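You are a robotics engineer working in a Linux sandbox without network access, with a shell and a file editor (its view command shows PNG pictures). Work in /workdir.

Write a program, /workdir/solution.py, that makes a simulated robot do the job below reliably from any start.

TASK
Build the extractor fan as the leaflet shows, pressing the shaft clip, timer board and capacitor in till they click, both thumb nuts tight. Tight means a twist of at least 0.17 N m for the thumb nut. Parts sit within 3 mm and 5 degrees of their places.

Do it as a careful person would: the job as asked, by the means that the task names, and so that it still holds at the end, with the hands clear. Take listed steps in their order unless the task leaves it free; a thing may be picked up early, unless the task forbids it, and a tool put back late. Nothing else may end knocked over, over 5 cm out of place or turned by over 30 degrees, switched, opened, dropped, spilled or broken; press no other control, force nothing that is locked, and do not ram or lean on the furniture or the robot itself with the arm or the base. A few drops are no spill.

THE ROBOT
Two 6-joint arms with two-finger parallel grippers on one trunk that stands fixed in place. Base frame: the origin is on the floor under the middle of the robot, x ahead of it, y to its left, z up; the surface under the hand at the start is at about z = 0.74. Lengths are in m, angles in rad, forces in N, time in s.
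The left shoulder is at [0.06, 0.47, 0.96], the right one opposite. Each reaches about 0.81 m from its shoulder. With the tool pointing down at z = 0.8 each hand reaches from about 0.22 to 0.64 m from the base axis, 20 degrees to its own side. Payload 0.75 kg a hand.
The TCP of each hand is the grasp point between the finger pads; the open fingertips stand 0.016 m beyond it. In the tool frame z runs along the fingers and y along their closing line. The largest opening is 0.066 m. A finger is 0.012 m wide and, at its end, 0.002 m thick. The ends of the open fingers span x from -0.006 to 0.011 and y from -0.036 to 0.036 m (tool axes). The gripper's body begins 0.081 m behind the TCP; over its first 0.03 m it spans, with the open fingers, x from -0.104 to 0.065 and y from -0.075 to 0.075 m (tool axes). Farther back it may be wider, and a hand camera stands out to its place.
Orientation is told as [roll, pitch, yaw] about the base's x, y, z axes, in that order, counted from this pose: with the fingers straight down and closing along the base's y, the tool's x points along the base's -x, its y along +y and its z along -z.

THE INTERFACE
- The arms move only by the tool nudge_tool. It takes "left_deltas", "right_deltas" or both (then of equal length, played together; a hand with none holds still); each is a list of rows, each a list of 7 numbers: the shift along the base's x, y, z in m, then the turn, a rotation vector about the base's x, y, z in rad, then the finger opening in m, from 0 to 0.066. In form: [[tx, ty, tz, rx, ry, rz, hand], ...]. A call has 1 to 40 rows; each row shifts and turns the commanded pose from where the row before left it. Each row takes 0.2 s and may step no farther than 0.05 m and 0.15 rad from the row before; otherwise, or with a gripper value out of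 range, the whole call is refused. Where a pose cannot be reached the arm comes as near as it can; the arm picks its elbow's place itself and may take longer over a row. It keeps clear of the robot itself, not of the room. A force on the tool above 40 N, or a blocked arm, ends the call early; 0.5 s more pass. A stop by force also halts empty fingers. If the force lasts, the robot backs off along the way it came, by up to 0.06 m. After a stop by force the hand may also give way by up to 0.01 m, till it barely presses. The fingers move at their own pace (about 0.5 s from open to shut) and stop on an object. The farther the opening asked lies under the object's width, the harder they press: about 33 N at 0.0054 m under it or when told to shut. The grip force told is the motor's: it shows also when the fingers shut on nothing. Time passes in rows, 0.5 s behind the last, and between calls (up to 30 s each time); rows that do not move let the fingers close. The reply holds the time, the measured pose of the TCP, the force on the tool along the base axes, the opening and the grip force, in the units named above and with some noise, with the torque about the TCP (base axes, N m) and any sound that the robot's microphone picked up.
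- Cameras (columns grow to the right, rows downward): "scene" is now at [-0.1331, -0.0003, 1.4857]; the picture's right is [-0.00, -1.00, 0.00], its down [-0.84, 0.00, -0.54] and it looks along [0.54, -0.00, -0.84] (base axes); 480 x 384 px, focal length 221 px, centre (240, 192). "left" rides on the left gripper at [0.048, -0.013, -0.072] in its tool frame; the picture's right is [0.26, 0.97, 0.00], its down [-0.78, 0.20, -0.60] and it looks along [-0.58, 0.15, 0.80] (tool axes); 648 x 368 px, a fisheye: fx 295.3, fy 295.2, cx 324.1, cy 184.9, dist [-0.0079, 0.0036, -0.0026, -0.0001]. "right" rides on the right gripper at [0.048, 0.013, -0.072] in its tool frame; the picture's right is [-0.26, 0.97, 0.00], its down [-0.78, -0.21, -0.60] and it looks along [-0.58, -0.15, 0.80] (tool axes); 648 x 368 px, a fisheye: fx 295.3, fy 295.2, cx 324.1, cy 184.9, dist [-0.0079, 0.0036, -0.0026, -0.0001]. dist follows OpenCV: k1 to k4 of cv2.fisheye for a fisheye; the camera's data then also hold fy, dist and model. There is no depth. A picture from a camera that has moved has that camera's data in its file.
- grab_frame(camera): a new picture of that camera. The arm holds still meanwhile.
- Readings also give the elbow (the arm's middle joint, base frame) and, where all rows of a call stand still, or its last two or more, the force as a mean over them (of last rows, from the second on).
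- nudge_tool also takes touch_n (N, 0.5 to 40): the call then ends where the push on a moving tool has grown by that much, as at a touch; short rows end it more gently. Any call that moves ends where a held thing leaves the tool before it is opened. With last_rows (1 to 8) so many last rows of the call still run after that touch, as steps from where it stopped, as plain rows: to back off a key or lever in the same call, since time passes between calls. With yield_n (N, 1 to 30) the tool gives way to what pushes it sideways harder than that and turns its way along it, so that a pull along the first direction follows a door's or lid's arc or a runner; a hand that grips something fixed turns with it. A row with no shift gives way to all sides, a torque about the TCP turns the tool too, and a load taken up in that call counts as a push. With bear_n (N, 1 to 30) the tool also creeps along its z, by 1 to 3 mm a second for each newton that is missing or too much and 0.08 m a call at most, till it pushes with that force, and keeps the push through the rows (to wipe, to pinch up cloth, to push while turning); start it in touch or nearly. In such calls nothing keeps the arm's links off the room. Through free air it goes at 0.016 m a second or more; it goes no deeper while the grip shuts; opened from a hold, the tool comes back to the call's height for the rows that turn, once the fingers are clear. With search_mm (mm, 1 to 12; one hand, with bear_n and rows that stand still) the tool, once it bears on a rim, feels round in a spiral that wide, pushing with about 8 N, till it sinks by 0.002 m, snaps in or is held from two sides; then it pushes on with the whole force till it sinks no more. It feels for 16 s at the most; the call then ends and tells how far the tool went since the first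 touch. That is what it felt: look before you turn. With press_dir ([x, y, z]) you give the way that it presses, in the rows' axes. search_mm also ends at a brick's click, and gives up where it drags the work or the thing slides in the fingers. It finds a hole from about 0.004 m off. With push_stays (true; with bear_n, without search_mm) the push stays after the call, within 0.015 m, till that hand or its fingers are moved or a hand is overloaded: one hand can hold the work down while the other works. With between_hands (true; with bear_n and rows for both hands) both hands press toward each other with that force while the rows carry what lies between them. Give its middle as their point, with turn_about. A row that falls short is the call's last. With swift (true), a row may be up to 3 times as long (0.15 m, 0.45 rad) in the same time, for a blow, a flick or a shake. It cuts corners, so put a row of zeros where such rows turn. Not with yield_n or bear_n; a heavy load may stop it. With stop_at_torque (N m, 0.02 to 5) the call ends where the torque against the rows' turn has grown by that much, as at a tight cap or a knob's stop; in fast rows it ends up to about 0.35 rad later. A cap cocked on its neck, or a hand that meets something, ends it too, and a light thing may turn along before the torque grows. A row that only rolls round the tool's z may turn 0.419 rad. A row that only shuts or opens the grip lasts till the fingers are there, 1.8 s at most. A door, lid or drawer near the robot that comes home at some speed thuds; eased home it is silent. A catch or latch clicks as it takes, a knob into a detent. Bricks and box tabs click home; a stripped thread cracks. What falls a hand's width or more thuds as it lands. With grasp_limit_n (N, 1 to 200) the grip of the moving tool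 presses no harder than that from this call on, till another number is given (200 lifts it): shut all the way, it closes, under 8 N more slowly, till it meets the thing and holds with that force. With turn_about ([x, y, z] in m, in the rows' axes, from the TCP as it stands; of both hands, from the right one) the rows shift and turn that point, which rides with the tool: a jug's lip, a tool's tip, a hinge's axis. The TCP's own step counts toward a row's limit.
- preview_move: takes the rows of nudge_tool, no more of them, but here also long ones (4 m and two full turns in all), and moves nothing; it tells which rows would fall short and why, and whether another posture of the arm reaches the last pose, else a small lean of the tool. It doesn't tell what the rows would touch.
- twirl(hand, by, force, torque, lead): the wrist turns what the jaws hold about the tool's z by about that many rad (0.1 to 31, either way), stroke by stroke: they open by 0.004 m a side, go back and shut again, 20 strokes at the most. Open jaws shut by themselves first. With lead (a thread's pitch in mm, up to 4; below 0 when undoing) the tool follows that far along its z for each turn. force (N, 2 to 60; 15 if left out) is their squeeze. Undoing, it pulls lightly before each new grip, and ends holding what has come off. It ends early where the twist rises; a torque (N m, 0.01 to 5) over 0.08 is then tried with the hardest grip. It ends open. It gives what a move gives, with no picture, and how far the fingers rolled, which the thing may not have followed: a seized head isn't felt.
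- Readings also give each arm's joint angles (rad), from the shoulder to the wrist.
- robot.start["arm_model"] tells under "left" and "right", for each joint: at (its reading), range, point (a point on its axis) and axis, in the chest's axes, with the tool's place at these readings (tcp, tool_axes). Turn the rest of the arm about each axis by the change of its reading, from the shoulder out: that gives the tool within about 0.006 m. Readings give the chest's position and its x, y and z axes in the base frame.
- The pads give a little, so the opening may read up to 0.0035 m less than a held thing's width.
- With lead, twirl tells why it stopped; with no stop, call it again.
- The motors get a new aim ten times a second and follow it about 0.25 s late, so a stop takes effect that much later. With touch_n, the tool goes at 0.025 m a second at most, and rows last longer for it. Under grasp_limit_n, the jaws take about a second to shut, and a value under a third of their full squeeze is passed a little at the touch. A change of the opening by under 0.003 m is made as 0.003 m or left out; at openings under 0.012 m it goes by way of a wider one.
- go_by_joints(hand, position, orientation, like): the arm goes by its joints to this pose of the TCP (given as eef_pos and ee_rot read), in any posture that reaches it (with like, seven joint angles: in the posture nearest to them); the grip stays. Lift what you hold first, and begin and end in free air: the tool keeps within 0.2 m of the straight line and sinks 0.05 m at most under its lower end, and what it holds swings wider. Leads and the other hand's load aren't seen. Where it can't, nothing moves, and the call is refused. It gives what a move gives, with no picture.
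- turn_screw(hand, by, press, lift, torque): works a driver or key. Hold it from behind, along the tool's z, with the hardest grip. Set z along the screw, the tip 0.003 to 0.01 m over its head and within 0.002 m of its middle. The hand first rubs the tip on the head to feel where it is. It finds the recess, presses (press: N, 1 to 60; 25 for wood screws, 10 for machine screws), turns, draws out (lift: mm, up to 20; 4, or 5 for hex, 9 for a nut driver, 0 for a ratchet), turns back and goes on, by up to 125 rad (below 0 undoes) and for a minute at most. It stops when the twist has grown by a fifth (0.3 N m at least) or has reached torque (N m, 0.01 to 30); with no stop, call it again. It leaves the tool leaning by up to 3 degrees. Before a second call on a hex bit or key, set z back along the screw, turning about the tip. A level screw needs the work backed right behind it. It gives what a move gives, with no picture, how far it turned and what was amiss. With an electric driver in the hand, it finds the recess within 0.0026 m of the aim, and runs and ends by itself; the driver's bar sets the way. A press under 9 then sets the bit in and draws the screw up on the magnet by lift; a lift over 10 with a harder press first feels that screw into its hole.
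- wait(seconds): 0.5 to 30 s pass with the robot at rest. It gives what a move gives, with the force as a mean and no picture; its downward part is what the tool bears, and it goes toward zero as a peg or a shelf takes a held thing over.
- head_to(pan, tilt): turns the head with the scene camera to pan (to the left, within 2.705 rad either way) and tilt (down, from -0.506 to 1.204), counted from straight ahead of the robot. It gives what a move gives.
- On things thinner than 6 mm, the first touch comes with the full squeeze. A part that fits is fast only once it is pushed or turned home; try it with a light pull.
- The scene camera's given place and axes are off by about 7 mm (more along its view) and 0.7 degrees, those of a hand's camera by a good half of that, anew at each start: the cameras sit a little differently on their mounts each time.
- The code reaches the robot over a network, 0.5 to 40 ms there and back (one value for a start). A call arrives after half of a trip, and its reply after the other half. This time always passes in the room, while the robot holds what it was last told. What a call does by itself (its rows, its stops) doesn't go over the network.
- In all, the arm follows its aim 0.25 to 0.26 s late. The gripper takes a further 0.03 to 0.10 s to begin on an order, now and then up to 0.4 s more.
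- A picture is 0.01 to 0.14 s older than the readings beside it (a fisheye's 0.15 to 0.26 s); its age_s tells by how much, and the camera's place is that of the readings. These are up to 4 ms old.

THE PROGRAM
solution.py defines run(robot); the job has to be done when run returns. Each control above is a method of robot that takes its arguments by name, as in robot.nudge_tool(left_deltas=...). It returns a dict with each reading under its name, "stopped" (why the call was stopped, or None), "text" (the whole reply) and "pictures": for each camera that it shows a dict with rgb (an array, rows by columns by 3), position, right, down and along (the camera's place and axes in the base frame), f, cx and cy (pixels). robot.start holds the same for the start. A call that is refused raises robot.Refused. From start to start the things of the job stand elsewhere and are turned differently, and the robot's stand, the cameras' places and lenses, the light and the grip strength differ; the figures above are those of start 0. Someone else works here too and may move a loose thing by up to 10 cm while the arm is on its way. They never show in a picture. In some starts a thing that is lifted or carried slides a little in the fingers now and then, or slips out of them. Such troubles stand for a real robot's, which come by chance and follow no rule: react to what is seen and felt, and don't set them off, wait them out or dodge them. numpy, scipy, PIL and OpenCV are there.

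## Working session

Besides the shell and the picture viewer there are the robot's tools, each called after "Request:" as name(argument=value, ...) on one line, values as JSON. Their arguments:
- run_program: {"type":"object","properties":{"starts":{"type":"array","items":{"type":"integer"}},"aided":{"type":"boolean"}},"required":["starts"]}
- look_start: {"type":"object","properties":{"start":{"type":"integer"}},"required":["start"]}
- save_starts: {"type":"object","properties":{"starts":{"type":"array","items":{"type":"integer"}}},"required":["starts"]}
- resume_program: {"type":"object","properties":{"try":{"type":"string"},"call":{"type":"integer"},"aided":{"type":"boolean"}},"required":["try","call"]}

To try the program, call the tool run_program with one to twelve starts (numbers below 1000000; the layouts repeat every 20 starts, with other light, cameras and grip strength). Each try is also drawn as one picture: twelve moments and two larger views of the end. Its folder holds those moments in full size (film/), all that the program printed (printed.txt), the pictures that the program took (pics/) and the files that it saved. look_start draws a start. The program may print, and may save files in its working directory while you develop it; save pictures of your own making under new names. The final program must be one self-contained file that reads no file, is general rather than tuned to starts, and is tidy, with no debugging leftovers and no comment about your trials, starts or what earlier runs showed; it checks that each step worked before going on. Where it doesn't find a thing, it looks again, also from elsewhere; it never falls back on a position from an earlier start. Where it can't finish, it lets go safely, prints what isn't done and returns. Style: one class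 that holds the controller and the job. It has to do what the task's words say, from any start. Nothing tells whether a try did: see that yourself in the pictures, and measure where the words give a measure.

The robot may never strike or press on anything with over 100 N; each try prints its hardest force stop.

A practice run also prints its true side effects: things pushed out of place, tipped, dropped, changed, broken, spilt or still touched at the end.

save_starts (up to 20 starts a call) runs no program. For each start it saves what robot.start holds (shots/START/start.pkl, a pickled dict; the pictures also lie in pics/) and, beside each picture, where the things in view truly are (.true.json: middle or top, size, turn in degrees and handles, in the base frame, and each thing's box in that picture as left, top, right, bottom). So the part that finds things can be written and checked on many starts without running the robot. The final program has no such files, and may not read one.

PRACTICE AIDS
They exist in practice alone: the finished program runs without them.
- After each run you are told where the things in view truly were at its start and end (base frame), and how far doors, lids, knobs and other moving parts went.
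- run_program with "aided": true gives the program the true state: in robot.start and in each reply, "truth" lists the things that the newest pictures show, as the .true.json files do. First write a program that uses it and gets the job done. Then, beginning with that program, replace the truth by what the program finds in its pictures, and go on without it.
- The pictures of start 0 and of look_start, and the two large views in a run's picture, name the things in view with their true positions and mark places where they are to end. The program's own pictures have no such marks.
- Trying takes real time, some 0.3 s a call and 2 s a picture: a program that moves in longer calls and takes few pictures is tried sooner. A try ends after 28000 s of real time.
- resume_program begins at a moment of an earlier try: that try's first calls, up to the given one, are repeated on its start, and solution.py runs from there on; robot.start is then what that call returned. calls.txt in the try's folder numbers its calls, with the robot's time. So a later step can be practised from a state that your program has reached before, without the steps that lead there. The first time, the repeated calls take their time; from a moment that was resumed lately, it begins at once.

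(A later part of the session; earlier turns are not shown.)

```bash
cd /workdir && ls && wc -l src/*.py dev/*.py && cat build.py && cat dev/hooks.py dev/full.py
```

```text
build.py
cal12.pkl
cal16.pkl
cal17.pkl
cams1.pkl
cams2.pkl
core.py
dev
ds.py
dv.py
hfit.py
lay.py
layouts.pkl
lib0.py
pfit.py
pics
runs
shots
show.py
solution.py
src
src_old1
start0
t1.py
t10.py
t11.py
t12.py
t13.py
t14.py
t15.py
t16.py
t17.py
t18.py
t19.py
t2.py
t20.py
t21.py
t22.py
t23.py
t24.py
t25.py
t26.py
t27.py
t28.py
t29.py
t3.py
t30.py
t31.py
t32.py
t33.py
t34.py
t35.py
t36.py
t4.py
t5.py
t6.py
t7.py
t8.py
t9.py
trk0.py
truth.py
vis0.py
   222 src/a_geom.py
   172 src/b_shapes.py
   183 src/c_fit.py
   133 src/cc_parts.py
   266 src/d_robot.py
   156 src/dd_survey.py
   153 src/de_plan.py
   182 src/e_handle.py
   194 src/f_job.py
    30 dev/base0.py
    37 dev/e1.py
    24 dev/e2.py
     6 dev/e3.py
    18 dev/e4.py
    27 dev/e5.py
    25 dev/e6.py
    10 dev/e7.py
     7 dev/e8.py
    17 dev/full.py
    80 dev/hooks.py
    32 dev/kin.py
  1974 total
"""python3 build.py [dev/eX.py [runs/RUN/stateN.pkl]]"""
import sys,glob,re,base64,zlib
src=''.join(open(f).read() for f in sorted(glob.glob('src/*.py'))).replace('#INIT\n','')
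open('core.py','w').write(src)
if len(sys.argv)>1:
    src=src+open('dev/hooks.py').read()+open(sys.argv[1]).read()
    src+='\nSTATE=%r\n'%(base64.b64encode(zlib.compress(open(sys.argv[2],'rb').read())) if len(sys.argv)>2 else None)
open('solution.py','w').write(src); compile(src,'solution.py','exec')

import pickle, time, traceback
np.set_printoptions(precision=2,suppress=True,linewidth=220)
NAMES={'fan housing':'housing','draught flap':'flap','rubber motor mount':'mount','fan motor':'motor','blue impeller':'impeller','grey inlet ring':'ring','round lint filter':'filter','grille cover':'cover','red shaft clip':'clip','timer board':'board','capacitor':'capacitor','thumb nut':'nut','small slotted holder':'holder','leaflet':'leaflet'}
class Dev(FanBuilder):
    def __init__(self,robot):
        self.f=open('out.txt','w'); self.n=0; self.views=[]; self.truth=robot.start.get('truth',[]); self.t0=time.process_time()
        super().__init__(robot)
    def log(self,*a): print('[%d %.0fs]'%(self.n,self.reading['t']),*[round(float(x),2) if isinstance(x,(float,np.floating)) else x for x in a],file=self.f,flush=True)
    def call(self,control,**k):
        r=super().call(control,**k); self.n+=1
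        if control=='grab_frame': self.pic={a:b for a,b in r['pictures'][k['camera']].items() if a!='rgb'}
        if r.get('truth'): self.truth=r['truth']
        if control!='grab_frame':
            odd=[l for l in r['text'].split('\n') if l and not l.startswith(('t:','left_','right_','chest','head','left joints','right joints'))]
            if odd or r['stopped']: self.log('  !!',control,r['stopped'],odd)
        return r
    def look(self,hand,*a,**k):
        v=super().look(hand,*a,**k); v['n']=self.n; v['pic']=self.pic; v['read']={a:b for a,b in self.reading.items() if a.startswith(hand)}
        import copy
        self.views.append({**{a:b for a,b in v.items() if a not in('features','fingers','rgb','tints','shown')},'jpg':cv2.imencode('.png',v['rgb'])[1],'truth':self.truth,'where':copy.deepcopy(self.where),'held':copy.deepcopy(self.held),'fitted':list(self.fitted)})
        return v
    def tr(self,name):
        return [(np.array(t['centre'])*1000,t['yaw'],t['tilt']) for t in self.truth if NAMES.get(t['name'])==name]
    def true_place(self,name,i=0):
        c,yaw,tilt=self.tr(name)[i]; yaw=np.radians(yaw)
        if name=='housing': return flat(c[0],c[1],yaw)@pose((0,-11.5,0))
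        return flat(c[0],c[1],yaw,750. if name in('flap','board') else TABLE)
    def save(self):
        self.log('cpu',time.process_time()-self.t0)
        pickle.dump(dict(views=self.views,zero=self.zero,merr=self.mount_error,mount=self.mount,lag=self.lag,chain=self.chain),open('views.pkl','wb'))
    def state(self,name):
        pickle.dump({k:v for k,v in self.__dict__.items() if k not in('robot','f','views','reading')}|{'reading':{a:b for a,b in self.reading.items() if a not in('pictures','truth')}},open(name,'wb'))
def _note(self,*w):
    out=[]
    for x in w:
        if isinstance(x,dict): out+=[x['change'][:3],np.degrees(x['change'][3:]),'found %.0f match %.2f'%(x['found'],x['match'])]; self.views[-1].setdefault('fits',[]).append((w[1],x['place']))
        else: out.append(x)
    self.log(*out)
Dev.note=_note
def calib(b,h):
    H=b.where['housing']; c=H[:3,3]; az=bearing(h,c)
    for dh,lean,back,z in ((0,0.1,40,170),(0.9,0.0,20,140),(-0.9,0.0,20,140),(0,0.5,110,130),(0.7,0.45,90,150),(-0.7,0.45,90,150),(1.9,0,10,140),(-1.9,0,10,140)):
        hd=az+dh; T0=tool_at(c+[0,0,z]-back*np.array([np.cos(hd),np.sin(hd),0]),hd,lean); T=within_reach(h,T0)
        if not np.isfinite(strain(h,T[None])[0]) or (norm(T-T0)>60 and abs(dh)>1): continue
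        b.travel(h,T); v=b.look(h); n=sum(s['hand']==h for s in b.sightings)
        ok=b.sight_housing(v,(10,10,6,3,3,3) if n<3 else (3,3,3,1,1,1),3000 if n<3 else 600)
        if not ok: b.log('sight failed',dh,lean)
    b.log(h,b.zero[h]*1000,b.mount_error[h][:3],b.mount_error[h][3:]*1000,b.where['housing'][:2,3],norm(b.calibrate(),axis=1))
def take_truth(b):
    for n in NAMES.values():
        for i,(c,yaw,tilt) in enumerate(b.tr(n)):
            if n=='leaflet': continue
            T=b.true_place(n,i)
            if n=='capacitor': T=T@pose((0,0,12.5),(0,np.pi/2,0))@pose((0,0,-27))
            if n=='board': T=T@pose((-5.5,0,0),(0,0.02,0))
            k=n
            if n=='nut': k='nut 1' if 'nut 1' not in b.where or norm(b.where['nut 1'][:2,3]-T[:2,3])<5 else 'nut 2'
            b.where.setdefault(k,T)
def aided_start(b):
    take_truth(b)
    for h in HANDS: b.park(h)
    for h in HANDS:
        for y in(100,400):
            b.travel(h,tool_at((380,y if h=='left' else -y,1020),0,0.2)); b.look(h); take_truth(b)
        b.park(h)
    b.log(sorted(b.where))
def run(robot):
    if STATE:
        import base64,zlib
        b=Dev.__new__(Dev); d=pickle.loads(zlib.decompress(base64.b64decode(STATE)))
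        b.__dict__.update(d); b.robot=robot; b.f=open('out.txt','w'); b.views=[]; b.reading={**d.get('reading',{}),**robot.start}; b.t0=time.process_time()
        if 'left_eef_pos' not in b.reading: b.reading.update(robot.wait(seconds=0.5)); b.n+=1
    else: b=Dev(robot)
    try: experiment(b)
    except Exception: b.log(traceback.format_exc()); print('EXC',traceback.format_exc()[-300:])
    b.save()
def true_rel(b,n):
    if b.tr(kind_of(n)) and b.tr('housing'):
        for c,yaw,tilt in b.tr(kind_of(n)): b.log('TRUE',n,apply(inv(b.true_place('housing')),c),round(yaw-b.tr('housing')[0][1]),tilt,'H',b.tr('housing')[0][:2])
def experiment(b):
    """whole job with truth logging where available"""
    persist=b.persist
    def p(step,*a):
        b.log('=====',step.__name__,*a); b.state(f'state{b.n}.pkl')
        try: persist(step,*a)
        except b.Failed as e: b.log('FAILED',e); raise
        if a: true_rel(b,a[0])
        if step.__name__=='find_parts' and b.truth:
            T={}
            for v in b.views:
                b.truth=v['truth']
                for n in b.where:
                    if b.tr(kind_of(n)): T[n]=min([(round(norm(apply(b.where[n],footprint(n).mean(0))[:2]-c[:2]))) for c,_,_ in b.tr(kind_of(n))]+[T.get(n,999)])
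            b.log('errors',T)
    b.persist=p
    b.build()
```

```bash
cd /workdir && cat src/a_geom.py src/b_shapes.py
```

```text
"""Builds the extractor fan. All lengths are in mm and all poses are 4x4 matrices in the base frame."""
from functools import cache

import cv2
import numpy as np
from scipy.optimize import least_squares
from scipy.sparse.csgraph import dijkstra
from scipy.spatial import ConvexHull
from scipy.spatial.transform import Rotation

TABLE = 740.0
HANDS = ("left", "right")
OTHER = {"left": "right", "right": "left"}
SHOULDER = {"left": np.array([60.0, 470.0]), "right": np.array([60.0, -470.0])}
SHOULDER_HEIGHT, UPPER_ARM, ELBOW_OFFSET, FOREARM, HAND_LENGTH, REACH = 960.0, 305.8, 0.196, 300.0, 199.8, 598.0
TOOL_DOWN = np.diag([-1.0, 1.0, -1.0, 1.0])
JOINTS = [0, 1, 3, 4, 5, 6]
STIFFNESS = np.array([200.0, 200.0, 260.0, 55.0, 55.0, 55.0]) * 1000
OPEN = 66.0
TIP = 16.0
inv = np.linalg.inv
norm = np.linalg.norm


# ---------------------------------------------------------------- geometry

def pose(shift=(0, 0, 0), turn=(0, 0, 0)):
    """The pose that turns by a rotation vector and then shifts."""
    matrix = np.eye(4)
    matrix[:3, :3] = cv2.Rodrigues(np.array(turn, float))[0]
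    matrix[:3, 3] = shift
    return matrix


def flat(x, y, yaw=0.0, z=TABLE):
    return pose((x, y, z), (0, 0, yaw))


def raised(matrix, height):
    return pose((0, 0, height)) @ matrix


def turn_of(matrix):
    return Rotation.from_matrix(matrix[:3, :3]).as_rotvec()


def twist_of(matrix):
    return np.r_[matrix[:3, 3], turn_of(matrix)]


def yaw_of(matrix):
    return np.arctan2(matrix[1, 0], matrix[0, 0])


def tilt_of(matrix):
    return np.arccos(np.clip(matrix[2, 2], -1, 1))


def apply(matrix, points):
    return np.asarray(points, float) @ matrix[:3, :3].T + matrix[:3, 3]


def wrap(angle):
    return (angle + np.pi) % (2 * np.pi) - np.pi


def between(first, second, share):
    """The pose a share of the way from the first to the second."""
    matrix = pose(turn=share * turn_of(second @ inv(first))) @ first
    matrix[:3, 3] = first[:3, 3] + share * (second[:3, 3] - first[:3, 3])
    return matrix


def straight(start, end, pace):
    """Poses along a straight line, no more than pace apart."""
    count = int(max(norm(end[:3, 3] - start[:3, 3]) / pace, norm(turn_of(end @ inv(start))) / 0.1)) + 1
    return [between(start, end, (i + 1) / count) for i in range(count)]


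def lean_of(tool):
    return np.arccos(np.clip(-tool[..., 2, 2], -1, 1))


def heading_of(tool):
    return np.arctan2(-tool[0, 1], tool[1, 1])


def tool_at(point, heading, lean=0.0):
    """A tool pose whose camera looks toward heading and whose fingers lean that way."""
    return pose(point, (0, 0, heading)) @ pose(turn=(0, -lean, 0)) @ TOOL_DOWN


def bearing(hand, point):
    away = np.asarray(point)[:2] - SHOULDER[hand]
    return np.arctan2(away[1], away[0])


def span(hand, point):
    return norm(np.asarray(point)[:2] - SHOULDER[hand])


def postures(hand, tools):
    """The elbow-up joint angles for many tool poses, and how far the wrist is then from the shoulder."""
    side = 1 if hand == "left" else -1
    x, y, z = (tools[:, :3, 3] - HAND_LENGTH * tools[:, :3, 2] - np.r_[SHOULDER[hand], SHOULDER_HEIGHT]).T
    swing, slope, far = np.arctan2(y, x), np.arctan2(np.hypot(x, y), z), norm([x, y, z], axis=0)
    upper, lower = (np.arccos(np.clip((a * a + far * far - b * b) / (2 * a * far), -1, 1))
                    for a, b in ((UPPER_ARM, FOREARM), (FOREARM, UPPER_ARM)))
    forearm = Rotation.from_euler("ZY", np.c_[swing, slope + lower]).as_matrix()
    wrist = forearm.transpose(0, 2, 1) @ tools[:, :3, :3]
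    return np.c_[-side * swing, slope - upper - ELBOW_OFFSET, upper + lower + ELBOW_OFFSET,
                 -side * np.arctan2(wrist[:, 1, 2], wrist[:, 0, 2]), np.arccos(wrist[:, 2, 2].clip(-1, 1)),
                 -side * np.arctan2(wrist[:, 2, 1], -wrist[:, 2, 0])], far


def strain(hand, tools):
    """How awkward tool poses are for an arm; infinite where it can't take them safely."""
    joints, far = postures(hand, tools)
    swing, shoulder, elbow, roll, pitch, spin = joints.T
    fine = (far < REACH) & (np.abs(swing) < 1.9) & (shoulder > -0.7) & (shoulder < 1.19) & (elbow < 2.6) \
        & (np.abs(roll) < 1.3) & (pitch > 0.15) & (pitch < 2.08) & (np.abs(spin) < 2.9)
    cost = ((far - 570).clip(0) / 28) ** 2 + 0.03 * spin ** 2 + 2 * (np.abs(spin) - 2.4).clip(0) + 0.3 * roll ** 2 \
        + 2 * (0.6 - pitch).clip(0) + 10 * (shoulder - 1.12).clip(0)
    return np.where(fine, cost, np.inf)


def effort(hand, tools):
    """The strain at tool poses and on the way up from them."""
    every = tools.reshape(-1, 4, 4)
    return ((strain(hand, every) + strain(hand, raised(every, 45))) / 2).reshape(tools.shape[:-2])


def within_reach(hand, tool):
    """The pose, drawn toward the shoulder if the arm is too short for it."""
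    away = tool[:3, 3] - HAND_LENGTH * tool[:3, 2] - np.r_[SHOULDER[hand], SHOULDER_HEIGHT]
    excess = norm(away[:2]) - np.sqrt((REACH - 1) ** 2 - away[2] ** 2)
    return pose(np.r_[-max(excess, 0) * away[:2] / norm(away[:2]), 0]) @ tool


def circle(radius, z=0.0, centre=(0, 0), count=16, start=0.0, end=360.0):
    angle = np.radians(start + (np.arange(count) + 0.5) / count * (end - start))
    return np.c_[centre[0] + radius * np.cos(angle), centre[1] + radius * np.sin(angle), np.full(count, z)]


def corners(xs, ys, zs):
    return np.array([(x, y, z) for x in xs for y in ys for z in zs], float)


def solid(*points):
    """The convex hull of the points: its bounding planes and its corners."""
    hull = ConvexHull(np.vstack(points))
    return np.unique(np.round(hull.equations, 5), axis=0), hull.points[hull.vertices]


def box(xs, ys, zs):
    return solid(corners(xs, ys, zs))


def drum(radius, low, high, centre=(0, 0)):
    return solid(circle(radius, low, centre, 20), circle(radius, high, centre, 20))


def tube(inner, outer, low, high, centre=(0, 0), start=0, end=360):
    return [solid(*[circle(r, z, centre, 2, a - 7.5, a + 22.5) for r in (inner, outer) for z in (low, high)])
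            for a in range(start, end, 15)]


def hidden(points, eye, solids, margin=-0.4):
    """Which points have one of the solids between them and the eye."""
    covered = np.zeros(len(points), bool)
    for planes, _ in solids:
        here = points @ planes[:, :3].T + planes[:, 3] - margin
        slope = (eye - points) @ planes[:, :3].T + 1e-9
        cross = -here / slope
        enter = np.where(slope < 0, cross, 0).max(1).clip(0)
        leave = np.where(slope > 0, cross, 1).min(1).clip(None, 1)
        covered |= enter < leave
    return covered


# ---------------------------------------------------------------- pictures

def project(lens, points):
    """Pixels of points given in the axes of a fisheye camera."""
    fx, fy, cx, cy, k1, k2, k3, k4 = lens
    radius = np.hypot(points[..., 0], points[..., 1]) + 1e-9
    angle = np.arctan2(radius, points[..., 2])
    square = angle * angle
    scale = angle * (1 + square * (k1 + square * (k2 + square * (k3 + square * k4)))) / radius
    return np.stack([fx * scale * points[..., 0] + cx, fy * scale * points[..., 1] + cy], -1)


def rays(lens, pixels):
    fx, fy, cx, cy, k1, k2, k3, k4 = lens
    x, y = (pixels[..., 0] - cx) / fx, (pixels[..., 1] - cy) / fy
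    bent = angle = np.hypot(x, y) + 1e-9
    for _ in range(4):
        square = angle * angle
        angle = bent / (1 + square * (k1 + square * (k2 + square * (k3 + square * k4))))
    return np.stack([np.sin(angle) * x / bent, np.sin(angle) * y / bent, np.cos(angle)], -1)


def sample(image, pixels):
    count = pixels.size // 2
    grid = np.zeros((count + -count % 1024, 2), np.float32)
    grid[:count] = pixels.reshape(-1, 2)
    values = cv2.remap(image, grid.reshape(-1, 1024, 2), None, cv2.INTER_LINEAR, borderMode=cv2.BORDER_REPLICATE)
    return values.reshape((-1,) + image.shape[2:])[:count].reshape(pixels.shape[:-1] + image.shape[2:])


def in_frame(lens, pixels, border=4):
    u, v = pixels[..., 0], pixels[..., 1]
    inside = (u > border) & (u < 647 - border) & (v > border) & (v < 367 - border)
    return inside & (np.hypot(u - lens[2], v - lens[3]) < 316 - border)


def features(rgb):
    """Brightness and two colour contrasts; edges are looked for in these."""
    red, green, blue = cv2.split(np.sqrt(rgb.astype(np.float32) + 6) * 22)
    colour = cv2.GaussianBlur(cv2.merge([red - blue, green - (red + blue) / 2]), (0, 0), 0.7)
    return np.dstack([(red + green + blue) / 3, colour * 1.2])


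# ---------------------------------------------------------------- models of the parts
# An edge is a row: point, tangent, a vector across it, kind. A BAR is a bright strip and a SLOT a dark one,
# that vector being the half width. A STEP is a change of any sort. The other kinds tell how the picture
# changes along the vector: it gets brighter, darker, or takes on a colour.
BAR, SLOT, STEP, RISE, FALL, RED, GREEN, BLUE, ORANGE = range(9)
CONTRAST = np.array([(1, 0, 0), (-1, 0, 0), (0, 0, 0), (1, 0, 0), (-1, 0, 0),
                     (0, 0.3, -1), (0, -0.3, 1), (0, -1, 0), (0, 1, 0.5)])
UP = np.array([0.0, 0.0, 1.0])


def line(start, end, across=UP, kind=STEP, pitch=3.0):
    start, end = np.array(start, float), np.array(end, float)
    count = max(2, int(norm(end - start) / pitch))
    points = start + np.outer((np.arange(count) + 0.5) / count, end - start)
    return np.c_[points, np.tile(np.r_[(end - start) / norm(end - start), across, kind], (count, 1))]


def arc(radius, z, across=-1.0, kind=STEP, centre=(0, 0), count=48, start=0, end=360):
    out = circle(1, 0, (0, 0), count, start, end)
    points = circle(radius, z, centre, count, start, end)
    return np.c_[points, -out[:, 1], out[:, 0], out[:, 2], out * across, np.full(count, kind)]


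def frame(x, y, z, across=-1.0, kind=STEP, pitch=3.0):
    return np.vstack([line((3 - x, s * y, z), (x - 3, s * y, z), (0, s * across, 0), kind, pitch) for s in (-1, 1)]
                     + [line((s * x, 3 - y, z), (s * x, y - 3, z), (s * across, 0, 0), kind, pitch) for s in (-1, 1)])


def creases(edges, face):
    """Edges between a face and the side that their vector points away from; they count where they are an outline."""
    return np.c_[edges, np.tile(face, (len(edges), 1))]


def plate(border, face, kind, pitch=1.5):
    """The creases of a flat plate; face is half its thickness and the border runs clockwise about it."""
    face, rows = np.array(face, float), []
    for start, end in border:
        inward = np.cross(np.subtract(end, start), face)
        for side in (-face, face):
            rows.append(creases(line(start + side, end + side, inward / norm(inward), kind, pitch), side / norm(side)))
    return np.vstack(rows)


def model(edges=(), solids=(), drums=(), outlines=()):
    """A shape: its edges, what hides them, upright drums (radius, low, high, kind) and creases."""
    outlines = list(outlines)
    for radius, low, high, kind in drums:
        count = int(np.clip(4 * radius, 12, 64))
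        outlines += [creases(arc(radius, z, -1, kind, count=count), face) for z, face in ((low, -UP), (high, UP))]
    return {"edges": np.vstack([np.zeros((0, 10)), *edges]), "solids": list(solids), "drums": list(drums),
            "creases": np.vstack([np.zeros((0, 13)), *outlines])}


def outline(shape, eye):
    """The edges of a shape together with its outline as it looks from the eye."""
    rows = shape["creases"].copy()
    sight = eye - rows[:, :3]
    rim = ((sight * rows[:, 6:9]).sum(1) < 0) != ((sight * rows[:, 10:]).sum(1) > 0)
    rows[:, 6:9] -= rows[:, 10:]
    edges = [shape["edges"], rows[rim, :10]]
    for radius, low, high, kind in shape["drums"]:
        if norm(eye[:2]) > 1.1 * radius:
            for side in (-1, 1):
                angle = np.arctan2(eye[1], eye[0]) + side * np.arccos(radius / norm(eye[:2]))
                out = np.array([np.cos(angle), np.sin(angle), 0])
                edges.append(line(radius * out + (low + 1) * UP, radius * out + (high - 1) * UP, -out, kind, 1.5))
    return np.vstack(edges)


AXIS = (-22.0, 0.0)
SOCKET = (60.0, 26.0)
STUDS = ((75.0, 60.0), (-75.0, -60.0))

RIM = [frame(88.75, 73.75, 52, 1.25, BAR), arc(55.7, 56.3, 1.1, BAR, AXIS, 80, -178, 88),
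       line((-74.3, 3, 50.3), (-74.3, 70, 50.3), (1.25, 0, 0), BAR),
       line((-23.5, 60, 50.3), (-23.5, 70, 50.3), (1.25, 0, 0), BAR),
       line((-69, 98.1, 43.3), (-28, 98.1, 43.3), (0, -1, 0), RISE),
       line((-72, 78, 43.3), (-72, 95, 43.3), (1, 0, 0), RISE),
       line((-25.1, 78, 43.3), (-25.1, 95, 43.3), (-1, 0, 0), RISE),
       *[arc(5.5, 69.6, -1, RISE, stud, 12) for stud in STUDS]]
FITTINGS = [arc(51.5, 51, 1.5, BAR, AXIS, 40, -178, 88), arc(25, 11.4, 1.1, BAR, AXIS, 40),
            arc(14.7, 20.3, 1, BAR, SOCKET, 24), line((65.6, -8, 18.8), (65.6, -58, 18.8), (1, 0, 0), RISE),
            line((52, -8, 5), (52, -58, 5), (-1, 0, 0), RISE), line((54, -4.1, 18.8), (65, -4.1, 18.8), (0, 1, 0), RISE)]
WALLS = [*[box((-90, 90), (s * 72.5, s * 75), (0, 52)) for s in (-1, 1)],
         *[box((s * 87.5, s * 90), (-75, 75), (0, 52)) for s in (-1, 1)],
         *tube(53.7, 57, 0, 56.3, AXIS, -180, 90), *tube(50.5, 54, 0, 50.5, AXIS, -180, 90),
         box((-75.6, -73), (0, 73), (0, 50.3)), box((-24.8, -22.2), (52, 73), (0, 50.3)),
         *[drum(5.5, 0, 69.6, stud) for stud in STUDS], *[drum(3, 69, 84, stud) for stud in STUDS],
         box((-72, -25), (75, 98), (0, 43.3)), box((-90, 90), (-75, 75), (0, 4))]
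SLOTS = [(a, b, 9.5 * row) for a, b in ((-62, -24.3), (-20, 20), (24.3, 62)) for row in range(-6, 7)
         if a != -20 or abs(row) > 2]
FLAP_BORDER = [((22.7, 0, 2), (22.7, 0, 44)), ((22.7, 0, 44.5), (17.5, 0, 44.5)), ((15.7, 0, 46), (13.4, 0, 58)),
               ((9, 0, 62), (-9, 0, 62)), ((-13.4, 0, 58), (-15.7, 0, 46)), ((-17.5, 0, 44.5), (-22.7, 0, 44.5)),
               ((-22.7, 0, 44), (-22.7, 0, 2))]
BOARD_BORDER = [((0, -25, 1), (0, -25, 58)), ((0, -25, 58), (0, 25, 58)), ((0, 25, 58), (0, 25, 1))]

SHAPES = {
    "housing": model(RIM + FITTINGS, WALLS),
    "mount": model([arc(19, 0, 1, FALL), arc(19, 17.3, 1, RISE, count=24)], tube(19, 23, 0, 17.3), [(23, 0, 17.3, FALL)]),
    "motor": model([arc(18, 20.4), arc(7, 21.3, -1, ORANGE, count=24)], [drum(18, 0, 20.4), drum(3, 0, 46)],
                   [(2.9, 23, 45.8, STEP)]),
    "impeller": model([arc(38.2, 21, -1, STEP, count=64), arc(35.5, 21, 1, RISE), arc(8, 16, -1, RISE, count=24),
                       arc(3.1, 16, 1, RISE, count=12)], [drum(8, 0, 16), *tube(31, 37, 0, 20), drum(38, 0, 2)],
                      [(38.2, 0, 21, BLUE)]),
    "clip": model([], [drum(7.4, 0, 12)], [(7.4, 0, 11.7, RED)]),
    "capacitor": model([arc(11, 54, 1, RISE, count=32)], [drum(12.5, 0, 54)], [(12.7, 0, 54, STEP)]),
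    "ring": model([arc(53.2, 2.4, count=64), arc(24.95, 14, 1.2, BAR), arc(23.75, 0)],
                  [*tube(23.8, 26.1, 0, 14), *tube(24, 53, 0, 2.4)]),
    "filter": model([arc(26.5, 14, -1, RISE, count=64)], [drum(29, 0, 14)], [(29, 0, 14, FALL)]),
    "nut": model([arc(12.2, 14, -1, RISE), arc(2.4, 14, 1, RISE, count=12)], [drum(12, 0, 14)]),
    "flap": model([], [box((-22.7, 22.7), (-1.5, 1.5), (0, 44.5)), box((-13, 13), (-1.5, 1.5), (0, 62))],
                  outlines=[plate(FLAP_BORDER, (0, 1.5, 0), ORANGE)]),
    "board": model([], [box((-0.8, 0.8), (-25, 25), (0, 58)), box((0, 12), (-21, -3), (18, 30)),
                        box((0, 8), (4, 20), (18, 36))], outlines=[plate(BOARD_BORDER, (0.8, 0, 0), GREEN)]),
    "cover": model([frame(92.8, 77.8, 26.3, -1, RISE, 4), *[arc(2.8, 26.3, 1, RISE, stud, 10) for stud in STUDS],
                    *[line((a + 2, y, 26.3), (b - 2, y, 26.3), (0, 1.8, 0), SLOT, 8) for a, b, y in SLOTS],
                    *[line((x, y - 1, 26.3), (x, y + 1, 26.3), (side, 0, 0), RISE)
                      for a, b, y in SLOTS for x, side in ((a, -1), (b, 1))]],
                   [box((-93, 93), (-78, 78), (0, 26.3)), drum(17.2, 0, 41)]),
    "holder": model([frame(40, 45, 10)], [box((-40, 40), (-45, 45), (0, 10)), box((-19, 19), (-30, -15), (0, 24)),
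                                          box((-19, 19), (15, 32), (0, 24))]),
}

FINGER = [np.vstack([corners((-3, 7), (0, 1.5), (16,)), corners((-27, 17), (3, 22), (-36,))]),
          np.vstack([corners((-27, 17), (3, 22), (-33,)), corners((-35, 26), (4, 25), (-44, -70))])]


FINGER_SKIN = np.array([(x, y, z) for z in range(16, -72, -4) for y in np.linspace(0, min(2.5 + 0.37 * (16 - z), 26), 3)
                        for x in np.linspace(max(-4 - 0.45 * (16 - z), -36), min(8 + 0.25 * (16 - z), 27), 5)])
HAND_SKIN = np.vstack([corners(np.linspace(-38, 32, 6), np.linspace(-77, 77, 11), (-79, -96)),
                       corners(np.linspace(-110, 65, 13), np.linspace(-30, 30, 5), (-81, -96, -111)),
                       corners((45, 60), (-25, 0, 25), (-68,)), *[circle(50, z) for z in range(-130, -260, -25)]])


def fingers(width):
    return [solid((piece + (0, width / 2, 0)) * (1, side, 1)) for piece in FINGER for side in (-1, 1)]


def finger_skin(width):
    return np.vstack([(FINGER_SKIN + (0, width / 2, 0)) * (1, side, 1) for side in (-1, 1)])


# ---------------------------------------------------------------- the room as a map of heights

CELL = 2.0


def relief(things):
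    """Heights over a grid on the table, from pairs of a place and solids."""
    heights = np.full((1000, 500), TABLE, np.float32)
    for points in sorted((apply(place, s[1]) for place, solids in things for s in solids), key=lambda p: p[:, 2].max()):
        cells = np.round((points[:, :2] + (0, 1000)) / CELL * 16).astype(np.int32)
        cv2.fillConvexPoly(heights, cv2.convexHull(cells), float(points[:, 2].max()), shift=4)
    return heights


def widened(heights, margin):
    size = 2 * int(round(margin / CELL)) + 1
    return cv2.dilate(heights, cv2.getStructuringElement(cv2.MORPH_ELLIPSE if size < 12 else cv2.MORPH_RECT, (size, size)))


def margins(heights):
    """The map widened for the fingers (tightly and roomily) and for the rest of the hand."""
    return [widened(heights, margin) for margin in (2, 6, 8)]


def headroom(heights, points):
    """How far the lowest of the points is above the map."""
    cells = np.round((points[..., :2] + (0, 1000)) / CELL).astype(int)
    return (points[..., 2] - heights[cells[..., 1].clip(0, 999), cells[..., 0].clip(0, 499)]).min(-1)
```

```bash
cd /workdir && cat src/c_fit.py src/cc_parts.py
```

```text
# ---------------------------------------------------------------- fitting a model to a picture

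def in_sight(view, points, blockers):
    """Which points lie in the picture with neither the fingers nor a blocker before them."""
    eye = view["camera"][:3, 3]
    free = in_frame(view["lens"], project(view["lens"], apply(inv(view["camera"]), points)))
    for where, solids, margin in [(view["tool"], view["fingers"], 0.8), *[(w, s, 0.3) for w, s in blockers]]:
        free &= ~hidden(apply(inv(where), points), apply(inv(where), eye), solids, margin)
    return free


def visible_edges(view, shape, place, blockers):
    """The edges of a shape at a place that the camera can see, in the base frame."""
    eye = apply(inv(place), view["camera"][:3, 3])
    edges = outline(shape, eye)
    edges = edges[~hidden(edges[:, :3], eye, shape["solids"])]
    points, turn = apply(place, edges[:, :3]), place[:3, :3].T
    return np.c_[points, edges[:, 3:6] @ turn, edges[:, 6:9] @ turn, edges[:, 9]][in_sight(view, points, blockers)]


def edge_pixels(view, edges):
    """Where edges lie in the picture: pixel, tangent, normal and half width."""
    local = inv(view["camera"])
    centre, ahead, aside = (project(view["lens"], apply(local, edges[:, :3] + shift))
                            for shift in (0, edges[:, 3:6] * 0.5, edges[:, 6:9]))
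    tangent = (ahead - centre) / (norm(ahead - centre, axis=1)[:, None] + 1e-9)
    normal = np.c_[-tangent[:, 1], tangent[:, 0]]
    half = ((aside - centre) * normal).sum(1)
    normal *= np.where(half < 0, -1, 1)[:, None]
    return centre, tangent, normal, np.where(edges[:, 9] <= SLOT, np.abs(half).clip(1), 0)


def find_edges(view, edges, reach):
    """The strongest fitting edge near each model edge: its pixel, normal, offset and weight."""
    centre, tangent, normal, half = edge_pixels(view, edges)
    offsets = np.arange(-reach, reach + 0.01, 0.5)

    def slope(shift):
        spots = centre[:, None] + (offsets + shift[:, None])[..., None] * normal[:, None]
        return sum(sample(view["features"], spots + (along * tangent + 0.7 * normal)[:, None])
                   - sample(view["features"], spots + (along * tangent - 0.7 * normal)[:, None])
                   for along in (-1.3, 0, 1.3)) / 3

    kind = edges[:, 9:].astype(int)
    change = slope(-half) - (slope(half) * (kind <= SLOT)[..., None] if (kind <= SLOT).any() else 0)
    strength = np.where(kind == STEP, norm(change, axis=2), (change * CONTRAST[kind]).sum(2))
    peaks = (strength[:, 1:-1] >= strength[:, :-2]) & (strength[:, 1:-1] >= strength[:, 2:])
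    merit = peaks * np.sqrt(strength[:, 1:-1].clip(0)) * np.exp(-0.7 * (offsets[1:-1] / reach) ** 2)
    best, each = merit.argmax(1) + 1, np.arange(len(edges))
    before, top, after = (strength[each, best + k] for k in (-1, 0, 1))
    offset = offsets[best] + 0.25 * np.clip((before - after) / (before - 2 * top + after - 1e-9), -2, 2)
    weight = np.clip((top - 3) / 12, 0, 1) * (merit.max(1) > 0)
    return centre + normal * offset[:, None], normal, offset, weight


def shifted(place, axes, change):
    return axes @ pose(change[:3], change[3:]) @ inv(axes) @ place


def refine(view, shape, prior, sigma, axes, blockers, change, reaches):
    """Gauss-Newton steps on a change of the prior place, given in axes and held back by sigma."""
    local = inv(view["camera"])
    information, found, count = np.zeros((6, 6)), 0.0, 0
    for reach in reaches:
        place = shifted(prior, axes, change)
        edges = visible_edges(view, shape, place, blockers)
        count = len(edges)
        if count < 8:
            break
        target, normal, _, weight = find_edges(view, edges, reach)
        own = apply(inv(place), edges[:, :3])

        def across(trial):
            return (project(view["lens"], apply(local @ shifted(prior, axes, trial), own)) * normal).sum(1)

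        goal, start, first = (target * normal).sum(1), across(change), change
        steps = np.array([1e-2] * 3 + [1e-4] * 3)
        jacobian = np.stack([(across(change + d) - start) / s for d, s in zip(np.diag(steps), steps)], 1)
        for scale in (0.5, 0.3, 0.2, 0.2):
            miss = goal - start - jacobian @ (change - first)
            trust = weight / (1 + (miss / (scale * reach)) ** 2) ** 2 * (4 / reach ** 2)
            information = jacobian.T @ (jacobian * trust[:, None])
            change = change + np.linalg.solve(information + np.diag(sigma ** -2.0),
                                              jacobian.T @ (trust * miss) - change / sigma ** 2)
        found = (weight * np.exp(-(miss / 0.8) ** 2)).sum()
    return {"place": shifted(prior, axes, change), "change": change, "information": information,
            "found": found, "match": found / max(count, 20)}


def guesses(view, shape, prior, sigma, axes, blockers, tries):
    """Promising changes of the prior place, from a random search on a blurred picture."""
    edges = visible_edges(view, shape, prior, blockers)
    if len(edges) < 8:
        return []
    edges = edges[::1 + len(edges) // 160]
    _, _, normal, half = edge_pixels(view, edges)
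    own, local = apply(inv(axes), edges[:, :3]), inv(view["camera"]) @ axes
    kind, random = edges[:, 9].astype(int), np.random.default_rng(0)

    def scores(changes, blur):
        image = cv2.GaussianBlur(view["features"], (0, 0), blur)
        moved = own @ Rotation.from_rotvec(changes[:, 3:]).as_matrix().transpose(0, 2, 1) + changes[:, None, :3]
        pixels = project(view["lens"], apply(local, moved))
        step = normal * (half + 1.6 * blur)[:, None]
        low, middle, high = (sample(image, pixels + k * step) for k in (-1, 0, 1))
        ridge, slope = (((change * CONTRAST[kind]).sum(2)) for change in (2 * middle - low - high, high - low))
        strength = np.where(kind <= SLOT, ridge - np.abs(slope) / 2, np.where(kind == STEP, norm(high - low, axis=2), slope) / 2)
        return (np.tanh(strength.clip(0) / 20) * in_frame(view["lens"], pixels)).mean(1) \
            - 0.004 * ((changes / sigma) ** 2).sum(1)

    changes = random.normal(size=(tries, 6)) * sigma
    changes = changes[np.argsort(-scores(changes, 2.5))[:12]]
    for spread, blur in ((0.3, 2.5), (0.2, 2.0), (0.12, 1.6), (0.07, 1.2)):
        near = changes[:, None] + random.normal(size=(12, tries // 30, 6)) * sigma * spread
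        near[:, 0] = changes
        merit = scores(near.reshape(-1, 6), blur).reshape(12, -1)
        changes = near[np.arange(12), merit.argmax(1)]
    return list(changes[np.argsort(-merit.max(1))[:4]])


def fit(view, shape, prior, sigma, axes=None, blockers=(), tries=0):
    """The place near the prior where the shape matches the picture best.

    sigma tells how far it may be shifted (mm) and turned (degrees) along and about the given axes."""
    sigma = np.r_[sigma[:3], np.radians(sigma[3:])]
    axes = prior if axes is None else axes
    starts = [np.zeros(6)] + (guesses(view, shape, prior, sigma, axes, blockers, tries) if tries else [])
    fits = [refine(view, shape, prior, sigma, axes, blockers, start, (6, 4, 2.5, 2)) for start in starts]
    return max(fits, key=lambda f: f["found"] - 0.3 * ((f["change"] / sigma) ** 2).sum())


# ---------------------------------------------------------------- searching pictures by colour

WOOD = (0, 0, -0.15)


def silhouette(view, points):
    """The pixels that the hull of these points covers."""
    mask = np.zeros(view["rgb"].shape[:2], np.uint8)
    pixels = project(view["lens"], apply(inv(view["camera"]), points))
    return cv2.fillConvexPoly(mask, cv2.convexHull(np.round(pixels).astype(np.int32)), 1) > 0


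def tints(view):
    """Warmth, greenness and brightness of each pixel against the table's, and which pixels show the room."""
    red, green, blue = cv2.split(np.log(cv2.GaussianBlur(view["rgb"].astype(np.float32), (0, 0), 0.8) + 8))
    colours = np.dstack([red - blue, green - (red + blue) / 2, (red + green + blue) / 3])
    shown = in_frame(view["lens"], np.dstack(np.mgrid[:368, :648][::-1]), 6)
    for half in np.split(finger_skin(view["width"]), 2):
        for z in range(16, -70, -8):
            shown &= ~silhouette(view, apply(view["tool"], half[np.abs(half[:, 2] - z + 4) < 9] * (1.15, 1, 1)))
    pixels = project(view["lens"], apply(inv(view["camera"]), corners(range(200, 720, 10), range(-400, 650, 10), (TABLE,))))
    table = sample(colours, pixels[sample(shown.astype(np.float32), pixels) > 0.9])
    return colours - np.median(table[table[:, 0] >= np.median(table[:, 0])], 0), shown


def likeness(colours, colour):
    return np.exp(-(((colours - np.float32(colour)) / np.float32([0.33, 0.13, 0.8])) ** 2).sum(-1))


def likely_spots(views, masks, colour, filled, free, height, count=30):
    """The spots on the table where the pictures most look like a patch of this colour and size."""
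    step = 6 if filled > 60 else 3 if filled > 12 else 2
    grid = np.mgrid[100:900:step, -620:860:step, 1:2].transpose(1, 2, 3, 0)[:, :, 0] * (1, 1, TABLE + height)
    radius = norm(np.mgrid[-free - 12:free + 13:step, -free - 12:free + 13:step], axis=0)
    kernels = [(radius <= filled).astype(np.float32), ((radius >= free) & (radius <= free + 12)).astype(np.float32)]
    sums = np.zeros(grid.shape[:2] + (3,), np.float32)
    for view, mask in zip(views, masks):
        x, y, z = view["camera"][:3, 3]
        near = np.hypot(grid[:, :1, 0] - x, grid[:1, :, 1] - y) < 1.4 * (z - TABLE)
        layers = np.dstack([likeness(view["tints"], colour) * mask, likeness(view["tints"], WOOD) * mask, mask])
        sums[near] += sample(layers, project(view["lens"], apply(inv(view["camera"]), grid[near])))
    inside, around = (cv2.filter2D(sums, -1, k / k.sum()) for k in kernels)
    inside, around = (share[..., :2] / (share[..., 2:] + 0.2) for share in (inside, around))
    merit = (inside - around)[..., 0] * np.minimum(1.5 * around[..., 1], 1) ** 2 * (grid[..., 0] > 190) * (grid[..., 0] < 790)
    spots = []
    while len(spots) < count and merit.max() > 0.06:
        spot = grid.reshape(-1, 3)[merit.argmax()]
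        spots.append((spot, merit.max()))
        merit[norm(grid - spot, axis=2) < max(filled, 20)] = 0
    return spots



# ---------------------------------------------------------------- how the parts are held and where they go
# Per part: the width between the fingers, the height of the fingertips on it, the squeeze (N), and in how many
# turns about its axis it is the same.
HANDLING = {"housing": (4, 40, 200, 1), "mount": (4, 10, 15, 24), "flap": (3, 51, 200, 1), "motor": (6, 25, 200, 24),
            "impeller": (16, 5, 200, 24), "clip": (15, 2.5, 200, 24), "capacitor": (25, 36, 200, 24),
            "board": (1.6, 43, 200, 1), "ring": (52, 4.5, 20, 24), "filter": (58, 4, 20, 24),
            "cover": (34.5, 28.5, 200, 2), "nut": (24, 3, 200, 24)}
# Per part, in the leaflet's order: where it sits in the housing, how far above that it first meets its seat,
# and how hard it is pressed in (N).
SEATS = {"mount": ((*AXIS, 4), 8, 8), "flap": ((-48.9, 64.1, 4), 47, 8), "motor": ((*AXIS, 4), 18, 18),
         "impeller": ((*AXIS, 26), 24, 12), "clip": ((*AXIS, 41), 9, 20), "board": ((60, -34, 6), 13, 20),
         "capacitor": ((*SOCKET, 4), 17, 20), "ring": ((*AXIS, 50.3), 6, 5), "filter": ((*AXIS, 53), 12, 5),
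         "cover": ((0, 0, 46), 15, 6), "nut 1": ((*STUDS[0], 77.3), 7, 3), "nut 2": ((*STUDS[1], 77.3), 7, 3)}
CLICKING = ("clip", "board", "capacitor")
NUTS = ("nut 1", "nut 2")
# Per part, in the order in which they are looked for: its colour against the table's (warmth, greenness,
# brightness), a radius that it fills, one that it leaves free, and the height at which that holds.
LOOKS = {"housing": ((-0.53, -0.04, 0.4), 70, 125, 30), "cover": ((-0.53, -0.04, 0.6), 72, 122, 22),
         "board": ((-0.5, 0.23, 0), 10, 32, 50), "flap": ((0.35, 0.16, 0.15), 10, 32, 45),
         "ring": ((-0.6, -0.05, 0.3), 50, 57, 3), "impeller": ((-1.2, -0.03, 0.1), 34, 44, 12),
         "filter": ((-0.55, -0.04, 0.5), 25, 33, 12), "capacitor": ((-0.55, -0.05, 0.65), 15, 33, 15),
         "mount": ((-0.4, -0.05, -0.55), 23, 29, 10), "clip": ((0.4, -0.42, 0), 6, 12, 7),
         "nut": ((-0.55, -0.04, 0.6), 10, 17, 10), "motor": ((-0.42, -0.05, 0.3), 17, 24, 16)}
PARTS = (*list(LOOKS)[:-2], *NUTS, "motor")
# For parts whose outline is the same both ways round: the half turn, points on the marked face, its normal, and
# weights and a bias that make a number of its colour: positive for the marked face, negative for the plain one.
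MARKS = {"capacitor": (pose((0, 0, 54), (np.pi, 0, 0)), circle(5, 54, count=8), UP, (0, 0, -2), -1.2),
         "board": (pose(turn=(0, 0, np.pi)), corners((1,), (-16, -12, -8, 8, 12, 16), (21, 25, 29)), (1, 0, 0),
                   (0, -5, 0), 1.5)}
RELAY_COST = 1.5
TIGHT, STROKE, PITCH = 0.25, 2.2, 0.8
PECKS = np.vstack([np.zeros(3), circle(1.0, count=5), circle(2.0, count=8)])
LEANS = (0, 0.2, 0.4, 0.6, 0.75, 0.9)
SURVEY = ((290, 100, -0.3), (440, 170, -0.2), (540, 280, 0.15), (440, 380, -0.3), (440, 560, -0.3), (290, 500, -0.3))
SIDES = ((0, 0.1), (0, 0.5), (0.7, 0.45), (0.9, 0), (1.9, 0), (-0.7, 0.45), (-0.9, 0), (-1.9, 0))
LYING = pose((0, 0, 12.5), (0, np.pi / 2, 0)) @ pose((0, 0, -27))
PLATFORM = [box((0, 183), (-620, 620), (0, 98))]
LEAFLET = [box((x, x + 20), (-700, 500), (0, 2 * (x - 750))) for x in range(770, 900, 20)]


def kind_of(name):
    return name.split()[0]


@cache
def footprint(name):
    """Points on a part's outside, close enough together to check it against the map."""
    points = np.vstack([corner for _, corner in SHAPES[kind_of(name)]["solids"]])
    low, high = points.min(0), points.max(0)
    grid = corners(*[np.linspace(a, b, int((b - a) / 10) + 2) for a, b in zip(low[:2], high[:2])], (low[2], high[2]))
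    if name != "holder" and HANDLING[kind_of(name)][3] > 2:
        grid = np.vstack([grid[norm(grid[:, :2], axis=1) < high[0]], circle(high[0], low[2], count=24),
                          circle(high[0], high[2], count=24)])
    return grid


@cache
def grasps(name):
    """The ways to hold a part: the tool's pose in the part's frame, the width between the fingers and a cost."""
    kind = kind_of(name)
    width, tips = HANDLING[kind][:2]

    def pinch(x, y, heading, lean, cost=0.0):
        lift = 7 * np.cos(lean) + 5.5 * abs(np.sin(lean))
        return tool_at((x, y, tips + lift), heading, lean) @ pose((0 if kind == "nut" else -2, 0, -9)), width, cost

    if kind == "housing":
        return [pinch(AXIS[0] + 54 * np.cos(a), 54 * np.sin(a), a + side, lean, 1.5 * a * a) for a in np.linspace(-0.9, 0.9, 7)
                for side in (-np.pi / 2, np.pi / 2) for lean in LEANS[:5]]
    if kind in ("flap", "board"):
        along = 0 if kind == "flap" else np.pi / 2
        return [pinch(0, 0, along + flip, lean) for flip in (0, np.pi) for lean in (-0.4, -0.2, *LEANS[:5])]
    if kind == "capacitor":
        tip, slopes = pose((-2, 0, -10)), np.radians((-142, -135, -125, -110, -90, -70, -55, -45, -38))
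        return [pinch(0, 0, 0, 0),
                *[(tool_at((0, 0, z), 0, side * slope) @ tip, width, abs(z - 30) / 40)
                  for z in (30, 14, 44) for slope in slopes for side in (-1, 1)],
                *[(pose((0, 0, 27), (0, 0, turn)) @ pose(turn=(side * np.pi / 2, 0, 0)) @ tip, 54, 0.5)
                  for turn in (0, np.pi / 24) for side in (-1, 1)],
                *[(pose((0, 0, z), (skew, 0, 0)) @ tool_at((0, 0, 0), 0, slope) @ tip, 54, 3 + 3 * abs(skew))
                  for z in (14, 40) for skew in (-0.8, -0.4, 0.4, 0.8) for slope in (*slopes[[0, -1]], *-slopes[[0, -1]])]]
    if kind == "mount":
        return [pinch(0, 21, 0, lean) for lean in LEANS]
    if kind == "cover":
        return [pinch(0, 0, heading, lean) for heading in np.arange(12) * np.pi / 12 for lean in (*LEANS, 1.0)]
    return [pinch(0, 0, 0, lean) for lean in LEANS]


def tampers(name):
    """The ways to press on a part with the fingertips, in the form of grasps."""
    top, opening = footprint(name)[:, 2].max(), 40.5 if name == "mount" else 0.0
    return [(tool_at((0, 0, top), heading, lean) @ pose((-2, 0, -TIP)), opening, 0.0)
            for heading in (0, np.pi) for lean in (0, 0.2)]


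@cache
def braces(name):
    """Tool poses in the housing's frame that hold the cover down, out of the way of a hand that turns this nut."""
    points = [(side * x, side * y, 72.3) for x, y in ((80, 25), (80, -20), (78, -64), (20, -68), (-35, -68)) for side in (-1, 1)]
    tools = [tool_at(point, heading, lean) @ pose((-2, 0, -TIP)) for point in points
             for heading in np.arange(12) * np.pi / 6 for lean in (0.55, 0.85)]
    return np.array([tool for tool in tools if norm(apply(tool, HAND_SKIN)[:, :2] - SEATS[name][0][:2], axis=1).min() > 132])


def equivalents(name, place):
    count = HANDLING[kind_of(name)][3]
    return np.array([place @ pose(turn=(0, 0, 2 * np.pi * i / count)) for i in range(count)])


def rests(name, x, y):
    """The ways in which a part can lie at a spot on the table."""
    turns = np.arange(12) * np.pi / 6
    if name == "capacitor":
        return [flat(x, y)] + [flat(x, y, yaw) @ LYING for yaw in turns]
    if name in ("cover", "housing"):
        return [flat(x, y, yaw) for yaw in turns[:6 if name == "cover" else 12]]
    return [] if name in ("flap", "board") else [flat(x, y)]


def free_places(name, heights):
    """Places on the table, within reach, where a part could be put down."""
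    heights, step = widened(heights, 22), 60 if name in ("cover", "housing", "capacitor") else 30
    places = [place for x in range(240, 560, step) for y in range(-420, 421, step) for place in rests(name, x, y)]
    return [place for place in places if headroom(heights, apply(place, footprint(name))) > -1]


def stances(name, x, y):
    """The ways in which a part may be found at a spot."""
    if name in ("flap", "board"):
        return [flat(x, y, yaw, TABLE + 10) for yaw in np.arange(6) * np.pi / 6]
    return rests(name, x, y)[:7] if name == "capacitor" else rests(name, x, y)
```

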